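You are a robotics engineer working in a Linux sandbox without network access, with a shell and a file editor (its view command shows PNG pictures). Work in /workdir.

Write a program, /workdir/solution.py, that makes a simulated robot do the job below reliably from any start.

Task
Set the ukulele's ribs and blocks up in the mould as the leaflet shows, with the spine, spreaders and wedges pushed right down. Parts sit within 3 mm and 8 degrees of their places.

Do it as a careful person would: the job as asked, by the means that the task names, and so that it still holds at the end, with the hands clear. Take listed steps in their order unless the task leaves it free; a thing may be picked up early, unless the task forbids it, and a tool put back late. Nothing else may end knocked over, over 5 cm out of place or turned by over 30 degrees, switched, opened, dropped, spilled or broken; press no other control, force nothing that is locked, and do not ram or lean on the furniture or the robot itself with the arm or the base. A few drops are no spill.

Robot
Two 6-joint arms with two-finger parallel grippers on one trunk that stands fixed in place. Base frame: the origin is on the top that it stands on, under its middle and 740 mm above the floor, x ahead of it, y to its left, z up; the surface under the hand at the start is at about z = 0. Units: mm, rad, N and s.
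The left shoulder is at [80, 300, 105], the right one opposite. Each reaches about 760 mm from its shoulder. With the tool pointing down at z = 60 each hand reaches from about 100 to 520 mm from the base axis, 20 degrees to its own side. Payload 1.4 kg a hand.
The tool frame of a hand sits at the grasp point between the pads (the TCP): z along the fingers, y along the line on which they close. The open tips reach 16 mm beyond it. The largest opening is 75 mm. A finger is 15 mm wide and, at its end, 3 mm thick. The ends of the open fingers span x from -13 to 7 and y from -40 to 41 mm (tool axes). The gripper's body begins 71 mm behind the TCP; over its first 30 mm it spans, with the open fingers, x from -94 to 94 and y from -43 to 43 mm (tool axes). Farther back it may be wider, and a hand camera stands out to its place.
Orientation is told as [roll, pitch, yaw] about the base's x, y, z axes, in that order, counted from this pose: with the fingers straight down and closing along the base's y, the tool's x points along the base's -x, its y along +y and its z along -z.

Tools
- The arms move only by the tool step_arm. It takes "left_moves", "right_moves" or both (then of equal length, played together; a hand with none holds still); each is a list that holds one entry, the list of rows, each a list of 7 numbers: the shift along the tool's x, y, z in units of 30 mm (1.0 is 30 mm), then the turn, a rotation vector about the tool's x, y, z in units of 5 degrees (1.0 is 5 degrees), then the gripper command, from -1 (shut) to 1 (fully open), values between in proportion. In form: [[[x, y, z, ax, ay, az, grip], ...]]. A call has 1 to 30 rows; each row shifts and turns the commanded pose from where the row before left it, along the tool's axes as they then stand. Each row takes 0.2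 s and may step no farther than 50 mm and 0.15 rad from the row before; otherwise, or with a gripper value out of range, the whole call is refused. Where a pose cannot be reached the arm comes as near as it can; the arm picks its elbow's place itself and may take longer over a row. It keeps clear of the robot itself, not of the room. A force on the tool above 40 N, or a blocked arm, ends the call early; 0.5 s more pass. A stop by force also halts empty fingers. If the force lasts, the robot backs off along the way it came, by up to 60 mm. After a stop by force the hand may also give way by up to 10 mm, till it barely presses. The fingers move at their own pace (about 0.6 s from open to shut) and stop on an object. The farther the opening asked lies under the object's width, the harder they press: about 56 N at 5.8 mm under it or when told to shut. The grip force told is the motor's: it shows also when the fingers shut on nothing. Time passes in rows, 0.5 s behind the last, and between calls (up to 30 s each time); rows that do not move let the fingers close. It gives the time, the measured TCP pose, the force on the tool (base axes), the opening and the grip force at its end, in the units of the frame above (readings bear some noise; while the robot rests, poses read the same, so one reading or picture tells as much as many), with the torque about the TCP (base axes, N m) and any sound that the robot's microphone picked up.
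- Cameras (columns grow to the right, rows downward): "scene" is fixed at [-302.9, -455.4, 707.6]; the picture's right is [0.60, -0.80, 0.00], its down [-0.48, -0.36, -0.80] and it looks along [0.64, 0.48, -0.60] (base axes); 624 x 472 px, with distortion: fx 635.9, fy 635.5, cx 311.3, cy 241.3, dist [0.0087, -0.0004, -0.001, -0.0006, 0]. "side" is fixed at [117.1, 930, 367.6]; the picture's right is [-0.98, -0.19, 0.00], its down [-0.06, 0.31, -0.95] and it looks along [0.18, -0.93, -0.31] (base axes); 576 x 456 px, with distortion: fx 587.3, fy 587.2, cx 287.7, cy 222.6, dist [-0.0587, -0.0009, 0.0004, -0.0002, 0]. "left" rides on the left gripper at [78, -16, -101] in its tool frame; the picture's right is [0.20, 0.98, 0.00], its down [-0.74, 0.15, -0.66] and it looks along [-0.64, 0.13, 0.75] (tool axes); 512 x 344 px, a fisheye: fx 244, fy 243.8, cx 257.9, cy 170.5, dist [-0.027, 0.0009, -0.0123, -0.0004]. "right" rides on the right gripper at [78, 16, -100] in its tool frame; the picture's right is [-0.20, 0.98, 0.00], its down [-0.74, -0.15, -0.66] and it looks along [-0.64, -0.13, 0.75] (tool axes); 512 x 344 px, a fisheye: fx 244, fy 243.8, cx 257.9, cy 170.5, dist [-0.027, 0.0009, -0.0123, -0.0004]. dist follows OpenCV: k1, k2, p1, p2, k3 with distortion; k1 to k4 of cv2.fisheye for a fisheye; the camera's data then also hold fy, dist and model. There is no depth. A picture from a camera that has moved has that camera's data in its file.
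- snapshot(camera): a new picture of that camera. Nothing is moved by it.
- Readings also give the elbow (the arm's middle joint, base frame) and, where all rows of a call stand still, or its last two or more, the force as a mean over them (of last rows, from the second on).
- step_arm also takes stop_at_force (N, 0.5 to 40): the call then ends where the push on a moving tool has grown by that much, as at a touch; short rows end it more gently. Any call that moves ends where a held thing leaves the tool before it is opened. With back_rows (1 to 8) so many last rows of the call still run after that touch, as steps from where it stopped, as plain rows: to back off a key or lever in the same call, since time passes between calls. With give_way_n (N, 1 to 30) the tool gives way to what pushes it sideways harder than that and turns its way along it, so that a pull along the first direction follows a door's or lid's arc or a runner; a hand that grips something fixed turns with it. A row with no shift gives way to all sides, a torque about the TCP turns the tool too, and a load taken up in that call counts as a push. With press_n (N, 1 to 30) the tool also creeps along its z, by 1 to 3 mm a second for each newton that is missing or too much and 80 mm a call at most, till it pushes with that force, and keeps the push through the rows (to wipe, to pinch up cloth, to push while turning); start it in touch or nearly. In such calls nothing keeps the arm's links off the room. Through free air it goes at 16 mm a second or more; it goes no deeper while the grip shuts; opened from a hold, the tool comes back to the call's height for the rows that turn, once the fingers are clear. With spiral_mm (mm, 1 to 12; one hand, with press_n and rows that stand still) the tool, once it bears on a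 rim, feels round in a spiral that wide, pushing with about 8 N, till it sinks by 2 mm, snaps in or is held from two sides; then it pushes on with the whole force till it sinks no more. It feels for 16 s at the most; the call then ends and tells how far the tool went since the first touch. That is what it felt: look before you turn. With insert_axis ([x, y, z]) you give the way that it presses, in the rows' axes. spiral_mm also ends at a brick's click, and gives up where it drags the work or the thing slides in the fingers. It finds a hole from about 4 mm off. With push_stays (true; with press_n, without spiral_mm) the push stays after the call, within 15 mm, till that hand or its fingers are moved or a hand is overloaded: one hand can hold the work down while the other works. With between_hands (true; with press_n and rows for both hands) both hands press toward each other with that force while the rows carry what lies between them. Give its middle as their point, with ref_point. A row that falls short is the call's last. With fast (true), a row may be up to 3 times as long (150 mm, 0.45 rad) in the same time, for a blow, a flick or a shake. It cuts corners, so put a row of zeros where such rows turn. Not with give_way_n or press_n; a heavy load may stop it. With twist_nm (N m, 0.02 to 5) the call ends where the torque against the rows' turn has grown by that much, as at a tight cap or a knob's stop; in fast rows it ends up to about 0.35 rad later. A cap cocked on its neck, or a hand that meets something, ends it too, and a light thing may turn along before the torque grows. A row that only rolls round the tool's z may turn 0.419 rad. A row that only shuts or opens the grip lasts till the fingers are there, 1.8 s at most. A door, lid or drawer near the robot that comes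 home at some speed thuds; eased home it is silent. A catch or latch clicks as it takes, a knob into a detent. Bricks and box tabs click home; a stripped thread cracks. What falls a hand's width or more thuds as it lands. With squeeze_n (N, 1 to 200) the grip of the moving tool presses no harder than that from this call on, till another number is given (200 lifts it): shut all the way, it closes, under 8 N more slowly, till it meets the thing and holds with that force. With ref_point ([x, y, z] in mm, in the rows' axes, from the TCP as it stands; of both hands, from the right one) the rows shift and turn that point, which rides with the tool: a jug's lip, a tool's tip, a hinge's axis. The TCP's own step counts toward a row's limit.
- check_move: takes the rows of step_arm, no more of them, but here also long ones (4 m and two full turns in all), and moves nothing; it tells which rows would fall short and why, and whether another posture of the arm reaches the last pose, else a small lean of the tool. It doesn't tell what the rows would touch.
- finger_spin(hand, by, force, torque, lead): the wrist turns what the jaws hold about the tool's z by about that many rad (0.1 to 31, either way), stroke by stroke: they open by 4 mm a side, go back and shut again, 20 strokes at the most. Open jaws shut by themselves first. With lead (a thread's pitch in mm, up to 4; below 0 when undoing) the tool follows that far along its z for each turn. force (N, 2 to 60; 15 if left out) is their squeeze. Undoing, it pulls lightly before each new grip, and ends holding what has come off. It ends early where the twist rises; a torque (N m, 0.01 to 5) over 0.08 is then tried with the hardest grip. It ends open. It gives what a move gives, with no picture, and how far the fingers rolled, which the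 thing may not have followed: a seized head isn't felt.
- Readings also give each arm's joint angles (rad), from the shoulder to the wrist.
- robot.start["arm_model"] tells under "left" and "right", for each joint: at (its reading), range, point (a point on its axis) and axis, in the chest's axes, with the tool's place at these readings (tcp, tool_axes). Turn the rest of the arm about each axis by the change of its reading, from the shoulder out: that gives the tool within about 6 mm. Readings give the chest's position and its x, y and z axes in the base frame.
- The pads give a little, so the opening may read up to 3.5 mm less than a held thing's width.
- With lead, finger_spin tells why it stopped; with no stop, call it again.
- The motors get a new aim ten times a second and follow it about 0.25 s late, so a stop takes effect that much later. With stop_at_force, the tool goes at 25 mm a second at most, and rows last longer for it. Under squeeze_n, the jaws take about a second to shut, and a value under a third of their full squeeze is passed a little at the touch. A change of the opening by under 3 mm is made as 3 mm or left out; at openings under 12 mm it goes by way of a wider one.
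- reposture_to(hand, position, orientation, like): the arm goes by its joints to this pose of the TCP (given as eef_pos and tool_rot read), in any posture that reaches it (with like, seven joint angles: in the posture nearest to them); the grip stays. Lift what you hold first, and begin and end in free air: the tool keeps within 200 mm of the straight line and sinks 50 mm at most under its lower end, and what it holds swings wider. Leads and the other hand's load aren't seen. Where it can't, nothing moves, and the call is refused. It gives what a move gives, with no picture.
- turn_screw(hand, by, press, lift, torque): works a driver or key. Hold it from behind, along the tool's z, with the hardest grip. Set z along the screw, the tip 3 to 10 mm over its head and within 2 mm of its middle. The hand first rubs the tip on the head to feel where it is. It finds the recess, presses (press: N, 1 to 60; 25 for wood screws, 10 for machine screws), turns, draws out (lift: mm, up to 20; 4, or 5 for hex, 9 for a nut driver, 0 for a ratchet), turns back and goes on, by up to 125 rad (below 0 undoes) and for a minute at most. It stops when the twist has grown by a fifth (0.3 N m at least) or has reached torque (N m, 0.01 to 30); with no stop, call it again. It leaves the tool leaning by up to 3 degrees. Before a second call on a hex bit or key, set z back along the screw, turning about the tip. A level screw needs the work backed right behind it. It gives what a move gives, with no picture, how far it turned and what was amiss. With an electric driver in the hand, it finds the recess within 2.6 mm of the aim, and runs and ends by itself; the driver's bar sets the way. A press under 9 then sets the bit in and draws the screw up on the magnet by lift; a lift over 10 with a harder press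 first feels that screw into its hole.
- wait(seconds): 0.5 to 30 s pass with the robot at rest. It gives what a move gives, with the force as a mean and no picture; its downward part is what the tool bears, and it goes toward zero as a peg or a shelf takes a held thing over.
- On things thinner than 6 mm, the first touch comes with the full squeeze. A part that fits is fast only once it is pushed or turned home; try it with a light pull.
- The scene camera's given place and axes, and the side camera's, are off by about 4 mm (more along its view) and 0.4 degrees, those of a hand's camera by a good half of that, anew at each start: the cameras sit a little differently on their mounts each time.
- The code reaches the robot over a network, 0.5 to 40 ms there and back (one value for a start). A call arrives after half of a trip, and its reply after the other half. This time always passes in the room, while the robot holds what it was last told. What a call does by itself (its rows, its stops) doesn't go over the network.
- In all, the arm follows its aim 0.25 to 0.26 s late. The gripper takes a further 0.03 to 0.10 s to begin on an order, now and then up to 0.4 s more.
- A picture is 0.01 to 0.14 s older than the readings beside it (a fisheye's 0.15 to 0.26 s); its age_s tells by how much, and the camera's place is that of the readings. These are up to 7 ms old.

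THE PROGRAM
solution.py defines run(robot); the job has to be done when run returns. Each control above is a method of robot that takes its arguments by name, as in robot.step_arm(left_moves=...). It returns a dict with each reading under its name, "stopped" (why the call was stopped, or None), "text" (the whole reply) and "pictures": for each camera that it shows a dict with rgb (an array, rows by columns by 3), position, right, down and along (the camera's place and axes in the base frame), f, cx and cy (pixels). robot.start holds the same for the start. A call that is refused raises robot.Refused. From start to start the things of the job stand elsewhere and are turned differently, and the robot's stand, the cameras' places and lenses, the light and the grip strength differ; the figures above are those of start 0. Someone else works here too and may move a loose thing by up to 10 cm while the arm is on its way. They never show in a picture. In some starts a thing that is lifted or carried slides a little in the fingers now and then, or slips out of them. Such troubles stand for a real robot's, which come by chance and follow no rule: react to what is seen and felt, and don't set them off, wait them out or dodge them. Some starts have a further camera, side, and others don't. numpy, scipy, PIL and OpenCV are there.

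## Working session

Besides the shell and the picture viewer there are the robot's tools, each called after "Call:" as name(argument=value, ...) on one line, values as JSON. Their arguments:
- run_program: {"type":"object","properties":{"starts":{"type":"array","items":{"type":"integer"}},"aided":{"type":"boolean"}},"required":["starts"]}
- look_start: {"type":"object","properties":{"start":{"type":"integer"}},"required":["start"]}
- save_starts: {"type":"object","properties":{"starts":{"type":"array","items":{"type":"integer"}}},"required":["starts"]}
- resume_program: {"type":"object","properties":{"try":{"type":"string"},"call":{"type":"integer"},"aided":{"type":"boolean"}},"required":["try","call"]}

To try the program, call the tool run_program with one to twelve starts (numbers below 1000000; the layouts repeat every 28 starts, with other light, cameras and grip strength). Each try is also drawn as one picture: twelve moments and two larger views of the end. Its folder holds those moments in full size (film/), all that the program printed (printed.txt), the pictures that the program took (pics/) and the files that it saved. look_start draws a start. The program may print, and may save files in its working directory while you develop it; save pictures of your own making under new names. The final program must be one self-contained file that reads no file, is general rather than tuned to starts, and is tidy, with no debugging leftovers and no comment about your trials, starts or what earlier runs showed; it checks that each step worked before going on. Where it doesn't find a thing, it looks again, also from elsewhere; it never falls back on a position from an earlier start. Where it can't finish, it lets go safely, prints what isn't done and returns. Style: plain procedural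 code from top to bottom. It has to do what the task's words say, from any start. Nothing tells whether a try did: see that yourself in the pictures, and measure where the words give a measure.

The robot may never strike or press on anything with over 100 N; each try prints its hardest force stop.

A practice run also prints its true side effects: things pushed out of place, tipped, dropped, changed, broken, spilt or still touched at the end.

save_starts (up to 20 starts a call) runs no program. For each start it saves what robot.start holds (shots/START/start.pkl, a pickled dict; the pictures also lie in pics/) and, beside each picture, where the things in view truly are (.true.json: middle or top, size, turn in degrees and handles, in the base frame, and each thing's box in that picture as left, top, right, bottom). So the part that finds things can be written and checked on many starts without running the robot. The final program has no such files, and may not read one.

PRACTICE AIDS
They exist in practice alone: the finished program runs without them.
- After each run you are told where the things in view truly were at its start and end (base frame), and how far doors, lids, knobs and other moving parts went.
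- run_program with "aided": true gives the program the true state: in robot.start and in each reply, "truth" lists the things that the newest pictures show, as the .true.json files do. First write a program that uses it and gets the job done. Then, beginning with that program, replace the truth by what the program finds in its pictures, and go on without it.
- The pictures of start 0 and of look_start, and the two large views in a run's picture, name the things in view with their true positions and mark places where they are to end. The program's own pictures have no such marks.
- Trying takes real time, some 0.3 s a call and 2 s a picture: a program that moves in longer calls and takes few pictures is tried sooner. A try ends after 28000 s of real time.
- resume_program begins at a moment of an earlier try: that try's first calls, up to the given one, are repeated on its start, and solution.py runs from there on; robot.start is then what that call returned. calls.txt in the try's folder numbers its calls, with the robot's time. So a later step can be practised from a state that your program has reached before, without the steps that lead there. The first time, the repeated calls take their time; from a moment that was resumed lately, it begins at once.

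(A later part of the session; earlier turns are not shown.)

```bash
cd /workdir; ls; ls src dev; wc -l src/*; cat src/00_head.py src/10_geometry.py src/20_shapes.py
```

```text
dev
pics
runs
shots
solution.py
src
start0
v
dev:
__pycache__
ba0.py
ba1.pkl
ba2.pkl
base0.py
build.py
bundle.py
cam0.py
ed.py
edge0.py
ex10.py
ex11.py
ex2.py
ex3.py
ex4.py
ex5.py
ex6.py
ex7.py
ex8.py
ex9.py
exlib.py
kin0.py
load.py
mont.py
mould0.py
parts0.py
resume.txt
show.py
t1.py
t10.py
t11.py
t12.py
t13.py
t2.py
t20.py
t21.py
t22.py
t23.py
t24.py
t25.py
t26.py
t27.py
t3.py
t30.py
t31.py
t4.py
t5.py
t6.py
t7.py
t8.py
t9.py
tail.py

src:
00_head.py
10_geometry.py
20_shapes.py
30_vision.py
40_arm.py
50_motion.py
60_looking.py
65_finding.py
70_planning.py
75_handling.py
80_seating.py
90_job.py
   19 src/00_head.py
   60 src/10_geometry.py
  243 src/20_shapes.py
  268 src/30_vision.py
  162 src/40_arm.py
  229 src/50_motion.py
  218 src/60_looking.py
  168 src/65_finding.py
  132 src/70_planning.py
  130 src/75_handling.py
  122 src/80_seating.py
   69 src/90_job.py
 1820 total
"""Set a ukulele's ribs, blocks, spine, spreaders and wedges up in their mould.

All places are in the mould's frame, in mm: the origin lies on the table under the mould's
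middle, x points to its red dot and z up. Poses are 4 x 4 matrices.
"""
import contextlib
import functools
import itertools
from types import SimpleNamespace

import cv2
import numpy as np
from scipy.interpolate import CubicSpline
from scipy.spatial import ConvexHull, cKDTree
from scipy.spatial.transform import Rotation


class Setback(Exception):
    """A step did not work; the text says how."""
# ---------------------------------------------------------------------------------------------
# Geometry
# ---------------------------------------------------------------------------------------------

X, Y, Z = range(3)
inverse = np.linalg.inv
norm = np.linalg.norm


def unit(vectors):
    return vectors / (norm(vectors, axis=-1, keepdims=True) + 1e-12)


def frame(rotation, place):
    pose = np.zeros(np.broadcast_shapes(np.shape(rotation)[:-2], np.shape(place)[:-1]) + (4, 4))
    pose[..., :3, :3] = rotation
    pose[..., :3, 3] = place
    pose[..., 3, 3] = 1
    return pose


def shift(x=0.0, y=0.0, z=0.0):
    return frame(np.eye(3), np.stack(np.broadcast_arrays(x, y, z), -1))


def spin(axis, angle):
    """A turn about a coordinate axis."""
    pose = frame(np.eye(3), np.zeros(np.shape(angle) + (3,)))
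    i, j = (axis + 1) % 3, (axis + 2) % 3
    pose[..., i, i] = pose[..., j, j] = np.cos(angle)
    pose[..., j, i] = np.sin(angle)
    pose[..., i, j] = -np.sin(angle)
    return pose


def twist(step):
    """The pose for six numbers: a shift and a rotation vector."""
    step = np.array(step, float)
    return frame(Rotation.from_rotvec(step[..., 3:]).as_matrix(), step[..., :3])


def untwist(pose):
    turn = Rotation.from_matrix(pose[..., :3, :3]).as_rotvec()
    return np.concatenate([pose[..., :3, 3], turn], -1)


def apply(pose, points):
    return points @ np.swapaxes(pose[..., :3, :3], -1, -2) + pose[..., None, :3, 3]


def between(start, end, spacing):
    """Poses on the straight way from start (left out) to end, about spacing mm apart."""
    step = untwist(inverse(start) @ end)
    count = int(max(norm(step[:3]), 200 * norm(step[3:])) / spacing) + 1
    return start @ twist(np.outer(np.arange(1, count + 1) / count, step))


def upright(pose, z):
    """The nearest pose that stands upright at this height."""
    return shift(*pose[:2, 3], z) @ spin(Z, np.arctan2(pose[Y, X], pose[X, X]))
# ---------------------------------------------------------------------------------------------
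# Shapes: each has points on its edges, flat faces that hide things, and points on its skin
# ---------------------------------------------------------------------------------------------

MOULD_TOP, MOULD_FLOOR, GROOVE_FLOOR = 50.0, 14.4, 9.6
MOULD_HALF = (145.0, 107.6)
MOULD_CORNER = 20.3
BEARINGS = [0, 8, 16, 24, 32, 42, 54, 66, 78, 90, 102, 114, 126, 138, 150, 160, 170, 180]
CAVITY = [118.7, 119.35, 119.3, 116.25, 109.25, 93.55, 69.45, 57.65, 56.1, 60.4, 71.25, 85.8,
          99.6, 112.0, 119.65, 121.05, 120.3, 118.85]
GROOVE = [(115.0, 96.9, 19.4), (96.9, 85.5, 7.5), (85.5, -86.5, 9.4), (-86.5, -98.7, 7.5),
          (-98.7, -115.3, 15.4)]
RIB_PLAY, RIB_THICKNESS, RIB_HEIGHT, RIB_MIDDLE = 0.4, 2.6, 54.8, 50.0
SPINE = (170.6, 18.0, 39.6)
SPINE_NOTCHES, SPINE_MIDDLE = (-59.0, 23.0, 69.0), -0.5
SPINE_NOTCH_WIDTH, SPINE_NOTCH_FLOOR = 17.8, 21.6
SPREADER_THICKNESS, SPREADER_HEIGHT = 16.0, 46.3
SPREADER_NOTCH = (20.0, 17.5)
SPREADER_BEVEL = (2.0, 4.0)
BLOCK_HEIGHT = 71.4
WEDGE = (12.0, 14.0, 86.0)
WEDGE_POINT = (8.0, 25.0)
HOLDER = (32.0, 32.0, 35.2)
HOLDER_FLOOR = 4.0
LEAFLET = (420.0, 297.0, 0.52)

# A finger's sections along the tool's z: z, the far and near x, and the thickness.
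FINGER = [(15.7, -4.9, 9.3, 0.8), (-14.7, -27.4, 9.3, 6.2), (-42.0, -44.6, 9.3, 17.4),
          (-71.0, -76.0, 16.0, 25.0)]
FINGERTIP = 16.0
WIDEST = 75.0


def level(points, z):
    return np.column_stack([points, np.full(len(points), z)])


def ring(points):
    return np.vstack([points, points[:1]])


def rectangle(length, width):
    return np.array([[1, 1], [-1, 1], [-1, -1], [1, -1]]) * [length / 2, width / 2]


def circle(x, y, z, radius):
    turn = np.linspace(0, 2 * np.pi, 17)
    return level(np.column_stack([x + radius * np.cos(turn), y + radius * np.sin(turn)]), z)


def along(line, spacing=2.5):
    """Evenly spread points on a polyline, with its direction at each."""
    line = np.asarray(line, float)
    steps = np.diff(line, axis=0)
    reach = np.concatenate([[0], np.cumsum(norm(steps, axis=1))])
    count = max(1, round(reach[-1] / spacing))
    marks = (np.arange(count) + 0.5) * reach[-1] / count
    piece = np.searchsorted(reach, marks) - 1
    tangents = unit(steps[piece])
    return line[piece] + tangents * (marks - reach[piece])[:, None], tangents


def sides(corners):
    return list(zip(corners, np.roll(corners, -1, 0)))


def band(line, other):
    """The four-cornered faces between two polylines."""
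    return np.stack([line[:-1], line[1:], other[1:], other[:-1]], 1)


def wall(line, low, high):
    return band(level(line, low), level(line, high))


def box_faces(low, high):
    low, high = np.array(low, float), np.array(high, float)
    plan = rectangle(*(high - low)[:2]) + (high + low)[:2] / 2
    return np.vstack([wall(ring(plan), low[Z], high[Z]),
                      [level(plan, low[Z]), level(plan, high[Z])]])


def skin_points(faces, spacing=3.0):
    points = []
    for a, b, c, d in faces:
        u = np.linspace(0, 1, int(max(norm(b - a), norm(c - d)) / spacing) + 2)[:, None, None]
        v = np.linspace(0, 1, int(max(norm(d - a), norm(c - b)) / spacing) + 2)[:, None]
        points.append(((a + u * (b - a)) * (1 - v) + (d + u * (c - d)) * v).reshape(-1, 3))
    points = np.vstack(points)
    return points[np.unique(np.round(points / (spacing / 2)), axis=0, return_index=True)[1]]


def new_shape(lines, faces, top=None, spacing=2.5, skin_spacing=3.0):
    """top is the polyline by which the shape is searched for from above."""
    points, tangents = (np.vstack(half) for half in zip(*(along(l, spacing) for l in lines)))
    faces = np.vstack(faces)
    skin = skin_points(faces, skin_spacing)
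    return SimpleNamespace(points=points, tangents=tangents, faces=faces, top=top, skin=skin,
                           tree=cKDTree(skin), red_side=np.zeros((len(points), 2, 3)))


def joined(things):
    """The edges and faces of several things as one shape."""
    turns = [thing.pose[:3, :3].T for thing in things]
    return SimpleNamespace(
        points=np.vstack([apply(thing.pose, thing.shape.points) for thing in things]),
        faces=np.vstack([apply(thing.pose, thing.shape.faces) for thing in things]),
        tangents=np.vstack([thing.shape.tangents @ turn for thing, turn in zip(things, turns)]),
        red_side=np.vstack([thing.shape.red_side @ turn for thing, turn in zip(things, turns)]))


def half_outline(inset=0.0, count=73):
    """The left half of the cavity's outline, from the neck end to the tail end."""
    bearing = np.linspace(0, np.pi, count)
    radius = CubicSpline(np.radians(BEARINGS), CAVITY, bc_type="clamped")(bearing)
    line = radius[:, None] * np.column_stack([np.cos(bearing), np.sin(bearing)])
    return line - inset * outward(line)


def outward(line):
    return unit(np.gradient(line, axis=0)) @ [[0, -1], [1, 0]]


def mould_shape():
    half = half_outline()
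    cavity = np.vstack([half, half[-2::-1] * [1, -1]])
    angles = np.arange(4)[:, None] * np.pi / 2 + np.linspace(0, np.pi / 2, 6)
    centres = rectangle(*(2 * (np.array(MOULD_HALF) - MOULD_CORNER)))[:, None]
    outside = centres + MOULD_CORNER * np.stack([np.cos(angles), np.sin(angles)], -1)
    outside = ring(outside.reshape(-1, 2))
    groove = np.array([(x, width) for *ends, width in GROOVE for x in ends])
    groove = np.vstack([groove, groove[::-1] * [1, -1]])
    rim = cavity[::2]
    border = rim / np.abs(rim / np.subtract(MOULD_HALF, 2)).max(1, keepdims=True)
    lines = [level(cavity, MOULD_TOP), level(cavity, MOULD_FLOOR), level(outside, MOULD_TOP),
             level(outside, 0), circle(132.3, 0, MOULD_TOP, 5.5),
             *sides(level(groove, MOULD_FLOOR)),
             *(circle(*screw, MOULD_TOP, 2.7) for screw in rectangle(254.4, 180))]
    faces = [wall(rim * 1.003, MOULD_FLOOR, MOULD_TOP), wall(outside, 0, MOULD_TOP),
             band(level(rim * 1.01, MOULD_TOP), level(border, MOULD_TOP))]
    shape = new_shape(lines, faces, [level(cavity, MOULD_TOP), level(outside, MOULD_TOP)], 3.0)
    floor = skin_points(band(level(half, MOULD_FLOOR), level(half * [1, -1], MOULD_FLOOR)))
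    shape.skin = np.vstack([shape.skin, floor])
    return shape


def rib_line(side, inset):
    line = half_outline(RIB_PLAY + inset)
    line[[0, -1], Y] = RIB_PLAY
    return (line - [0, RIB_MIDDLE]) * [1, side]


def rib_shape(side):
    """A rib's edges also know on which side of them its red wood lies."""
    outer, middle, inner = (rib_line(side, inset * RIB_THICKNESS) for inset in (0, 0.5, 1))
    lines, inward = [], []
    for line, into in ((outer, -side), (inner, side)):
        for z, up in ((0, 1), (RIB_HEIGHT, -1)):
            lines.append(level(line, z))
            across = into * np.cross(along(lines[-1])[1], [0, 0, 1])
            inward.append(np.stack([across, np.broadcast_to([0, 0, up], across.shape)], 1))
        for end, beside in ((0, 1), (-1, -2)):
            lines.append([[*line[end], 0], [*line[end], RIB_HEIGHT]])
            ways = unit(level([middle[end] - line[end], line[beside] - line[end]], 0))
            inward.append(np.tile(ways, (len(along(lines[-1])[0]), 1, 1)))
    shape = new_shape(lines, [wall(middle[::2], 0, RIB_HEIGHT)], [level(middle, RIB_HEIGHT)])
    shape.red_side = np.vstack(inward)
    return shape


def slab_shape(profile, thickness, boxes, marks=()):
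    """A profile in x and z with a thickness in y; boxes (x from, to, z from, to) fill it."""
    front, back = (np.insert(np.array(profile, float), Y, y, 1)
                   for y in (-thickness / 2, thickness / 2))
    lines = sides(front) + sides(back) + list(zip(front, back))
    faces = [box_faces((a, -thickness / 2, c), (b, thickness / 2, d)) for a, b, c, d in boxes]
    top = [[np.array(a), np.array(b)] for a, b in lines if a[Z] == b[Z] == front[:, Z].max()]
    return new_shape([*lines, *marks], faces, [*top, *marks], 2.0)


def block_shape(width, thickness, height):
    half = width / 2
    profile = [(-half, 0), (half, 0), (half, height), (-half, height)]
    return slab_shape(profile, thickness, [(-half, half, 0, height)])


def spine_shape():
    half, height, floor = SPINE[X] / 2, SPINE[Z], SPINE_NOTCH_FLOOR
    cuts = [x + way * SPINE_NOTCH_WIDTH / 2 for x in SPINE_NOTCHES for way in (-1, 1)]
    profile = [(half, height), (half, 0), (-half, 0), (-half, height)]
    for a, b in zip(cuts[::2], cuts[1::2]):
        profile += [(a, height), (a, floor), (b, floor), (b, height)]
    teeth = np.reshape([-half, *cuts, half], (-1, 2))
    boxes = [(-half, half, 0, floor)] + [(a, b, floor, height) for a, b in teeth]
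    return slab_shape(profile, SPINE[Y], boxes, [circle(46.0, 0, height, 5.0)])


def spreader_shape(length):
    half, height = length / 2, SPREADER_HEIGHT
    notch, depth = SPREADER_NOTCH[0] / 2, SPREADER_NOTCH[1]
    foot = half - SPREADER_BEVEL[0]
    right = [(half, height), (half, SPREADER_BEVEL[1]), (foot, 0), (notch, 0), (notch, depth)]
    boxes = [(-foot, -notch, 0, depth), (notch, foot, 0, depth), (-half, half, depth, height)]
    return slab_shape(right + [(-x, z) for x, z in right[::-1]], SPREADER_THICKNESS, boxes)


def wedge_shape():
    half, point, taper = WEDGE[X] / 2, WEDGE_POINT[0] / 2, WEDGE_POINT[1]
    right = [(point, 0), (half, taper), (half, WEDGE[Z])]
    boxes = [(-point, point, 0, taper), (-half, half, taper, WEDGE[Z])]
    return slab_shape(right + [(-x, z) for x, z in right[::-1]], WEDGE[Y], boxes)


def leaflet_shape():
    """The sheet leans back from its foot, which lies on the y axis."""
    width, height, lean = LEAFLET
    foot = np.array([[0, -width / 2, 5.6], [0, width / 2, 5.6]])
    head = foot + height * np.array([np.sin(lean), 0, np.cos(lean)])
    sheet = band(foot, head)
    props = [band(np.array([a, b]), np.array([b * [1, 1, 0], b])) for a, b in zip(foot, head)]
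    return new_shape(sides(sheet[0]), [sheet, *props], [foot], 6.0, 6.0)


def fingers_shape(opening):
    """The outline of the open fingers as their own camera sees it."""
    lines = []
    for side in (1, -1):
        backs = [(near, side * (opening / 2 + thick), z) for z, _, near, thick in FINGER[:3]]
        pads = [(far, side * opening / 2, z) for z, far, _, _ in FINGER[:3]]
        lines += [backs, pads, [pads[0], backs[0]]]
    return new_shape(lines, [box_faces((-94, -43, -101), (0, 43, -71))], spacing=1.5)


def gripper_pieces(opening):
    """The corners of the convex pieces of a hand: fingers, body and camera."""
    pieces = []
    for side in (1, -1):
        sections = [[(x, side * (opening / 2 + y), z) for x in (far, near)
                     for y in (0, max(thick, 3))] for z, far, near, thick in FINGER]
        pieces += [np.array(a + b) for a, b in zip(sections, sections[1:])]
    for low, high in (((-98, -58, -200), (15, 58, -68)), ((15, -45, -150), (102, 45, -74))):
        pieces.append(np.array(list(itertools.product(*zip(low, high))), float))
    return pieces
```

```bash
cd /workdir; cat src/40_arm.py src/50_motion.py
```

```text
# ---------------------------------------------------------------------------------------------
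# The arms: kinematics, and what the pictures teach about their errors
# ---------------------------------------------------------------------------------------------

SHOULDER = (20.0, 105.0)
UPPER_ARM = 264.0
FOREARM = (-60.0, 245.0)
WRIST = 74.0
WRIST_TO_TOOL = (44.0, 0.0, 166.3)
DOWN = np.diag([-1.0, 1.0, -1.0, 1.0])
READY = np.array([0.0, 0.1, 1.6, 1.2, 0.0, 0.0])
STIFFNESS = np.array([75, 70, 75, 9, 9.5, 9.5]) * 1000
AXES = (Z, Y, Y, Y, X, Z)
FRICTION = np.array([8, 20, 16, 18, 18, 14]) / 1000

# The errors of an arm, six numbers a row: where its base stands, then for each joint its
# offset, gain, backlash and sag, and last how the tool sits on the wrist.
ERROR_MEAN = np.zeros((6, 6))
ERROR_MEAN[2:5] = np.array([[-4, -2, -3, -4, -7, -3], [4, 1.5, 1.2, 3.5, 4.5, 12],
                            [0, 3, 8, 5, 4, 0]]) / 1000
ERROR_SPREAD = np.array([
    [12, 12, 1.5, 0.002, 0.002, 0.03],
    [0.04] * 6,
    [0.006] * 6,
    [0.001, 0.001, 0.001, 0.0015, 0.0015, 0.004],
    [0, 0.007, 0.007, 0.007, 0.007, 0],
    [1, 1, 1, 0.005, 0.005, 0.005]])
ARM_NOISE = np.array([0.8, 0.8, 0.8, 0.004, 0.004, 0.008])


def links(arm, joints):
    """The frames of the six joints and of the tool in the base frame, as the motors tell."""
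    joints = np.moveaxis(joints, -1, 0)
    steps = [shift(*arm.foot) @ spin(Z, joints[0]),
             shift(SHOULDER[0], 0, SHOULDER[1]) @ spin(Y, joints[1]),
             shift(z=UPPER_ARM) @ spin(Y, joints[2]),
             shift(FOREARM[0], 0, FOREARM[1]) @ spin(Y, joints[3]),
             shift(z=WRIST) @ spin(X, joints[4]),
             spin(Z, joints[5]),
             shift(*WRIST_TO_TOOL)]
    return list(itertools.accumulate(steps, np.matmul))


def solve_joints(arm, pose):
    """The joint angles for a tool pose in the base frame; NaN where it is too far."""
    wrist = (pose @ inverse(shift(*WRIST_TO_TOOL)))[..., :3, 3] - arm.foot
    swing = np.arctan2(wrist[..., Y], wrist[..., X])
    upright = spin(Z, -swing) @ pose
    pitch = np.arctan2(upright[..., X, Z], upright[..., Z, Z]) % (2 * np.pi)
    bend = -np.arcsin(np.clip(upright[..., Y, Z], -1, 1))
    rolled = spin(X, -bend) @ spin(Y, -pitch) @ upright
    roll = np.arctan2(rolled[..., Y, X], rolled[..., X, X])
    out = np.hypot(wrist[..., X], wrist[..., Y]) - SHOULDER[0] - WRIST * np.sin(pitch)
    up = wrist[..., Z] - SHOULDER[1] - WRIST * np.cos(pitch)
    forearm = np.hypot(*FOREARM)
    cosine = (out ** 2 + up ** 2 - UPPER_ARM ** 2 - forearm ** 2) / (2 * UPPER_ARM * forearm)
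    fold = np.arccos(np.where(np.abs(cosine) <= 1, cosine, np.nan))
    lift = np.arctan2(out, up) - np.arctan2(forearm * np.sin(fold), UPPER_ARM + forearm * cosine)
    elbow = fold - np.arctan2(*FOREARM)
    return np.stack([swing, lift, elbow, pitch - lift - elbow, bend, roll], -1)


def joint_room(arm, joints):
    """How far the nearest joint is from its limit; below zero where out of reach."""
    room = np.minimum(joints - arm.limits[:, 0], arm.limits[:, 1] - joints).min(-1)
    return np.nan_to_num(room, nan=-1.0)


def gravity_load(arm, joints):
    """The lever of the hand's weight about each joint, in units of 300 mm."""
    frames = links(arm, joints)
    hand = frames[-1] @ shift(-WRIST_TO_TOOL[X], 0, -100)
    return np.stack([np.cross(hand[..., :3, 3] - joint[..., :3, 3], joint[..., :3, axis])[..., Z]
                     for joint, axis in zip(frames, AXES)], -1) / 300


def friction_gain(arm, joints):
    """The shoulder's friction grows with its load."""
    gain = np.ones(np.shape(joints))
    gain[..., 1] = np.maximum(0.4, gravity_load(arm, joints)[..., 1])
    return gain


def joint_errors(arm, joints, slack, errors):
    return (errors[1] + errors[2] * (joints - READY) - errors[3] * slack
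            + errors[4] * gravity_load(arm, joints))


def tool_pose(arm, joints, slack=0.0, errors=None):
    """Where the tool truly is at these readings, in the mould's frame."""
    errors = arm.errors if errors is None else errors
    true_joints = joints + joint_errors(arm, joints, slack, errors)
    return arm.base @ twist(errors[0]) @ links(arm, true_joints)[-1] @ twist(errors[5])


def joints_for(arm, pose):
    """The readings at which the tool truly has this pose."""
    errors = arm.errors
    in_base = inverse(arm.base @ twist(errors[0])) @ pose @ inverse(twist(errors[5]))
    true_joints = solve_joints(arm, in_base)
    return true_joints - joint_errors(arm, true_joints - errors[1], 0.0, errors)


def deflection(arm, joints, force, point):
    """By how much the commands must lead the soft joints to exert a force at a point."""
    frames = arm.base @ np.array(links(arm, joints)[:6])
    moments = np.cross(point - frames[:, :3, 3], force)
    return (moments * frames[np.arange(6), :3, AXES]).sum(1) / STIFFNESS


def calibrate(arm):
    """Fit the arm's errors to all poses that its camera has measured."""
    joints, slack, seen, weights = (np.array(column) for column in zip(*arm.sightings))

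    def misfit(scaled):
        errors = ERROR_MEAN + ERROR_SPREAD * scaled.reshape(6, 6)
        off = untwist(inverse(seen) @ tool_pose(arm, joints, slack, errors))
        return (weights @ off[..., None])[..., 0]

    scaled = ((arm.errors - ERROR_MEAN) / (ERROR_SPREAD + 1e-12)).ravel()
    for _ in range(3 if len(joints) < 10 else 1):
        residual = misfit(scaled)
        slope = np.stack([(misfit(scaled + 0.01 * step) - residual) / 0.01
                          for step in np.eye(36)], -1)
        trust = 1 / np.sqrt(1 + (residual ** 2).sum(1) / (30 if len(joints) >= 6 else np.inf))
        slope = (slope * trust[:, None, None]).reshape(-1, 36)
        residual = (residual * trust[:, None]).ravel()
        normal = slope.T @ slope + np.eye(36)
        scaled = scaled - np.linalg.solve(normal, slope.T @ residual + scaled)
    arm.errors = ERROR_MEAN + ERROR_SPREAD * scaled.reshape(6, 6)
    arm.doubt = inverse(normal)


def tool_spread(arm, joints, slack):
    """The root of the covariance of the tool's pose, in its own axes, at these readings."""
    nudged = arm.errors + 0.01 * ERROR_SPREAD * np.eye(36).reshape(36, 6, 6)
    poses = np.array([tool_pose(arm, joints, slack, errors) for errors in nudged])
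    slope = untwist(inverse(tool_pose(arm, joints, slack)) @ poses) / 0.01
    return np.linalg.cholesky(slope.T @ arm.doubt @ slope + np.diag(ARM_NOISE ** 2))


def read_pose(reply, name):
    turn = Rotation.from_euler("xyz", reply[name + "_tool_rot"]).as_matrix()
    return frame(turn, reply[name + "_eef_pos"]) @ DOWN


def new_arm(start, name):
    model = start["arm_model"][name]
    side = 1 if name == "left" else -1
    ranges = np.array(model["range"])[[0, 1, 3, 4, 5, 6]]
    ranges[4] -= np.pi / 2
    ranges[[0, 4, 5]] *= -side
    foot = np.add(model["point"][0], start["chest position"]) * [1, 1, 0]
    arm = SimpleNamespace(
        name=name, side=side, foot=foot, limits=np.sort(ranges), base=np.eye(4),
        errors=ERROR_MEAN.copy(), doubt=np.eye(36), sightings=[], command=read_pose(start, name),
        lag=np.array([-FRICTION, FRICTION]), slack=np.zeros(6), grip=1.0,
        opening=start[name + "_opening"],
        held=None, in_hand=None, parked=False, trim=np.eye(4), lead=np.zeros(6))
    arm.joints = solve_joints(arm, arm.command)
    arm.mount = inverse(arm.command) @ camera_pose(start["pictures"][name])
    return arm
# ---------------------------------------------------------------------------------------------
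# Moving without touching anything
# ---------------------------------------------------------------------------------------------

PARKED = np.array([1.1, -0.55, 2.05, 1.25, 0.0, 0.0])
TRAVEL_MARGIN = 14.0
ABOVE_PARTS = 100.0
FAR = 40.0
WORK_AREA_SIDE = 490.0


def where_is(arm):
    return tool_pose(arm, arm.joints, arm.slack) @ arm.trim


def present_command(arm):
    return solve_joints(arm, arm.command)


def other_arm(job, arm):
    return job.arms[job.arms[0] is arm]


def grip_value(opening):
    return float(np.clip(2 * opening / WIDEST - 1, -1, 1))


def send(job, arm, commands, **options):
    """Command these joint angles, one a row, and take in the readings."""
    rows = []
    for joints in commands:
        for pose in between(arm.command, links(arm, joints)[-1], 28.0):
            step = untwist(inverse(arm.command) @ pose)
            rows.append([*(step[:3] / 30).tolist(), *(np.degrees(step[3:]) / 5).tolist(), arm.grip])
            arm.command = pose
    for first in range(0, len(rows), 30):
        try:
            job.reply = job.robot.step_arm(**{arm.name + "_moves": [rows[first:first + 30]]},
                                           **options)
        except job.robot.Refused as refusal:
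            raise Setback(f"the robot refused a move: {refusal}") from None
        if job.reply["stopped"]:
            for each in job.arms:
                each.command, each.lead = read_pose(job.reply, each.name), np.zeros(6)
            break
    arm.joints = solve_joints(arm, read_pose(job.reply, arm.name))
    arm.opening = job.reply[arm.name + "_opening"]
    if not job.reply["stopped"]:
        arm.slack = np.tanh(3 * (commands[-1] - arm.joints) / FRICTION)


def against_friction(arm, path):
    """The commands that make the joints, which trail them and have play, follow a path;
    also the way, -1, 0 or 1, that each joint goes last."""
    backlash = arm.errors[3]
    resting = arm.joints - backlash * arm.slack
    lags = arm.lag * friction_gain(arm, np.array(path))[:, None]
    command = arm.joints + np.clip(present_command(arm) - arm.lead - arm.joints, *lags[0])
    commands, ways = [], np.zeros(6, int)
    for joints, lag in zip(path, lags):
        moving = np.abs(joints - resting) > 0.0015
        ways = np.where(moving, np.sign(joints - resting), ways)
        lead = np.where(joints > resting, lag[1] + backlash, lag[0] - backlash)
        command = np.where(moving, joints + lead, command)
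        resting = np.where(moving, joints, resting)
        commands.append(command)
    return np.array(commands), ways


def follow(job, arm, path, lead=None):
    """Move along a path of readings. In free air, learn how the joints trail; in touch with
    something, let the commands run ahead by lead as well."""
    if joint_room(arm, np.array(path)).min() < 0:
        raise Setback("a pose is out of reach")
    free = lead is None and not arm.lead.any()
    commands, ways = against_friction(arm, path)
    commands = commands[[*range(len(path)), -1]]
    lead = np.zeros(6) if lead is None else lead
    commands += lead + np.outer(np.maximum(0, 2 - np.arange(len(commands))) / 3, arm.lead - lead)
    arm.lead = lead
    send(job, arm, np.clip(commands, *arm.limits.T))
    check_move_ended(job, arm)
    lag = (commands[-1] - arm.joints) / friction_gain(arm, arm.joints)
    for joint in np.flatnonzero(ways * free):
        way = int(ways[joint] > 0)
        arm.lag[way, joint] += 0.5 * (lag[joint] - arm.lag[way, joint])
    arm.lag = np.clip(arm.lag, *np.multiply.outer([[-2.2, 0.3], [-0.3, 2.2]], FRICTION))


def check_move_ended(job, arm):
    if job.reply["stopped"]:
        raise Setback(job.reply["stopped"])


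def glide(job, arm, goal, spacing=8.0):
    """Move the tool straight to a pose."""
    follow(job, arm, joints_for(arm, between(where_is(arm), goal, spacing) @ inverse(arm.trim)))


def tube(line, radius):
    centres = along(line, 15.0)[0]
    ways = unit(np.array([w for w in itertools.product((-1, 0, 1), repeat=3) if any(w)], float))
    return (centres[:, None] + radius * ways).reshape(-1, 3)


def obstacles(job, arm, ignored=()):
    """Points on all that the hand must not touch, from the lowest to the highest."""
    other = other_arm(job, arm)
    bones = [joint[:3, 3] for joint in links(other, other.joints if other.parked else
                                             PARKED * [other.side, 1, 1, 1, 1, 1])]
    robot = [tube([(0, 0, 0), (0, 0, 80)], 55), tube([(0, 0, 80), (0, 0, 400)], 28),
             tube([arm.foot, arm.foot + (0, 0, 110)], 48), tube(bones[:5], 55),
             tube(bones[4:], 90)]
    points = [apply(arm.base @ twist(arm.errors[0]), np.vstack(robot)), job.surroundings]
    points += [apply(thing.pose, thing.shape.skin) for thing in job.things
               if thing.pose is not None and thing is not arm.held
               and not any(thing is other for other in ignored)]
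    points = np.vstack(points).astype(np.float32)
    return points[points[:, Z].argsort()]


@functools.lru_cache(None)
def hand_hulls(opening):
    return [(corners, np.unique(ConvexHull(corners).equations.round(4), axis=0))
            for corners in gripper_pieces(opening)]


def clearance(points, pose, opening, load=None, enough=FAR):
    """The distance, up to enough, from the hand at this pose to the points and the table.

    load is a shape in the hand, with its pose there.
    """
    hulls = hand_hulls(round(opening))
    corners = np.vstack([piece for piece, _ in hulls])
    if load is not None:
        shape, in_hand = load
        corners = np.vstack([corners, apply(in_hand, shape.points[::4])])
    placed = apply(pose, corners)
    low, high = placed.min(0) - enough, placed.max(0) + enough
    points = points[slice(*np.searchsorted(points[:, Z], [low[Z], high[Z]]))]
    points = points[((points[:, :2] > low[:2]) & (points[:, :2] < high[:2])).all(1)]
    points = apply(inverse(pose), points)
    least = min(enough, placed[:, Z].min())
    for piece, planes in hulls if len(points) else ():
        near = points[((points > piece.min(0) - least) & (points < piece.max(0) + least)).all(1)]
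        least = (near @ planes[:, :3].T + planes[:, 3]).max(1).min(initial=least)
    if load is not None and len(points) and least > 0:
        distances = shape.tree.query(apply(inverse(in_hand), points), distance_upper_bound=least)
        least = distances[0].min(initial=least)
    return least


def joint_line(arm, start, end, spacing):
    """Readings from start (left out) to end, so that the hand goes about spacing mm a step."""
    probes = links(arm, np.linspace(start, end, 6))[-1]
    steps = untwist(inverse(probes[:-1]) @ probes[1:])
    length = np.maximum(norm(steps[:, :3], axis=1), 200 * norm(steps[:, 3:], axis=1)).max() * 5
    return np.linspace(start, end, int(length / spacing) + 2)[1:]


def raised(arm, joints):
    """These readings with the shoulder drawn back till the hand and its load are above all."""
    points = np.vstack(gripper_pieces(arm.opening))
    if arm.held is not None:
        points = np.vstack([points, apply(arm.in_hand, arm.held.shape.points)])
    options = joints - np.outer(np.arange(0, 0.5, 0.02), [0, 1, 0, 0, 0, 0])
    high = apply(tool_pose(arm, options), points)[..., Z].min(1) > ABOVE_PARTS
    return options[high.argmax()]


def detours(arm, goal):
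    """Lists of readings to pass on the way, the best first."""
    start = arm.joints
    yield [raised(arm, joints) for joints in (start, goal) if (raised(arm, joints) != joints).any()]
    yield []
    rise, draw_in = np.array([0, -1, 0, 0, 0, 0]), np.array([0, -1.3, 1, 0, 0, 0])
    for up in (0.1, 0.2, 0.35):
        yield [(start + goal) / 2 + up * rise]
        yield [start + up * rise, goal + up * rise]
    chance = np.random.default_rng(0)
    for count in range(150):
        vias = [start, goal] if count % 2 else [start + chance.random() * (goal - start)]
        yield [via + 0.4 * chance.random() * rise + 0.5 * chance.random() * draw_in
               + chance.normal(0, 0.1, 6) for via in vias]


def find_way(job, arm, goal, points):
    load = None if arm.held is None else (arm.held.shape, arm.in_hand)
    opening = arm.opening if arm.held else (arm.grip + 1) * WIDEST / 2

    def room(pose, enough):
        return clearance(points, pose, opening, load, enough)

    ends = tool_pose(arm, np.array([arm.joints, goal]))
    end_rooms = np.array([room(pose, TRAVEL_MARGIN) for pose in ends]) - 1
    for vias in detours(arm, goal):
        stops = [arm.joints, *vias, goal]
        if vias and joint_room(arm, np.array(vias)).min() < 0.04:
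            continue
        poses = tool_pose(arm, np.vstack([joint_line(arm, a, b, 9.0)
                                          for a, b in zip(stops, stops[1:])]))
        from_ends = norm(poses[:, None, :3, 3] - ends[:, :3, 3], axis=-1)
        needed = np.minimum((end_rooms + 0.1 * from_ends).min(1), TRAVEL_MARGIN)
        order = np.random.default_rng(0).permutation(len(poses))
        if all(room(poses[k], TRAVEL_MARGIN) >= needed[k] for k in order):
            return stops
    return None


def travel(job, arm, goal):
    """Go to the goal readings round all that is known to be in the way."""
    stops = find_way(job, arm, goal, obstacles(job, arm))
    if stops is None:
        raise Setback("there is no free way for the hand")
    arm.parked, arm.trim = False, np.eye(4)
    path = np.vstack([joint_line(arm, a, b, 24.0) for a, b in zip(stops, stops[1:])])
    first, last = (arm.joints + path[0]) / 2, path[-2:].mean(0)
    follow(job, arm, [first, *path[:-1], last, goal])


def park(job, arm):
    if not arm.parked:
        travel(job, arm, PARKED * [arm.side, 1, 1, 1, 1, 1])
        arm.parked = True


def take_turn(job, arm):
    """Make room for this arm."""
    park(job, other_arm(job, arm))
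```

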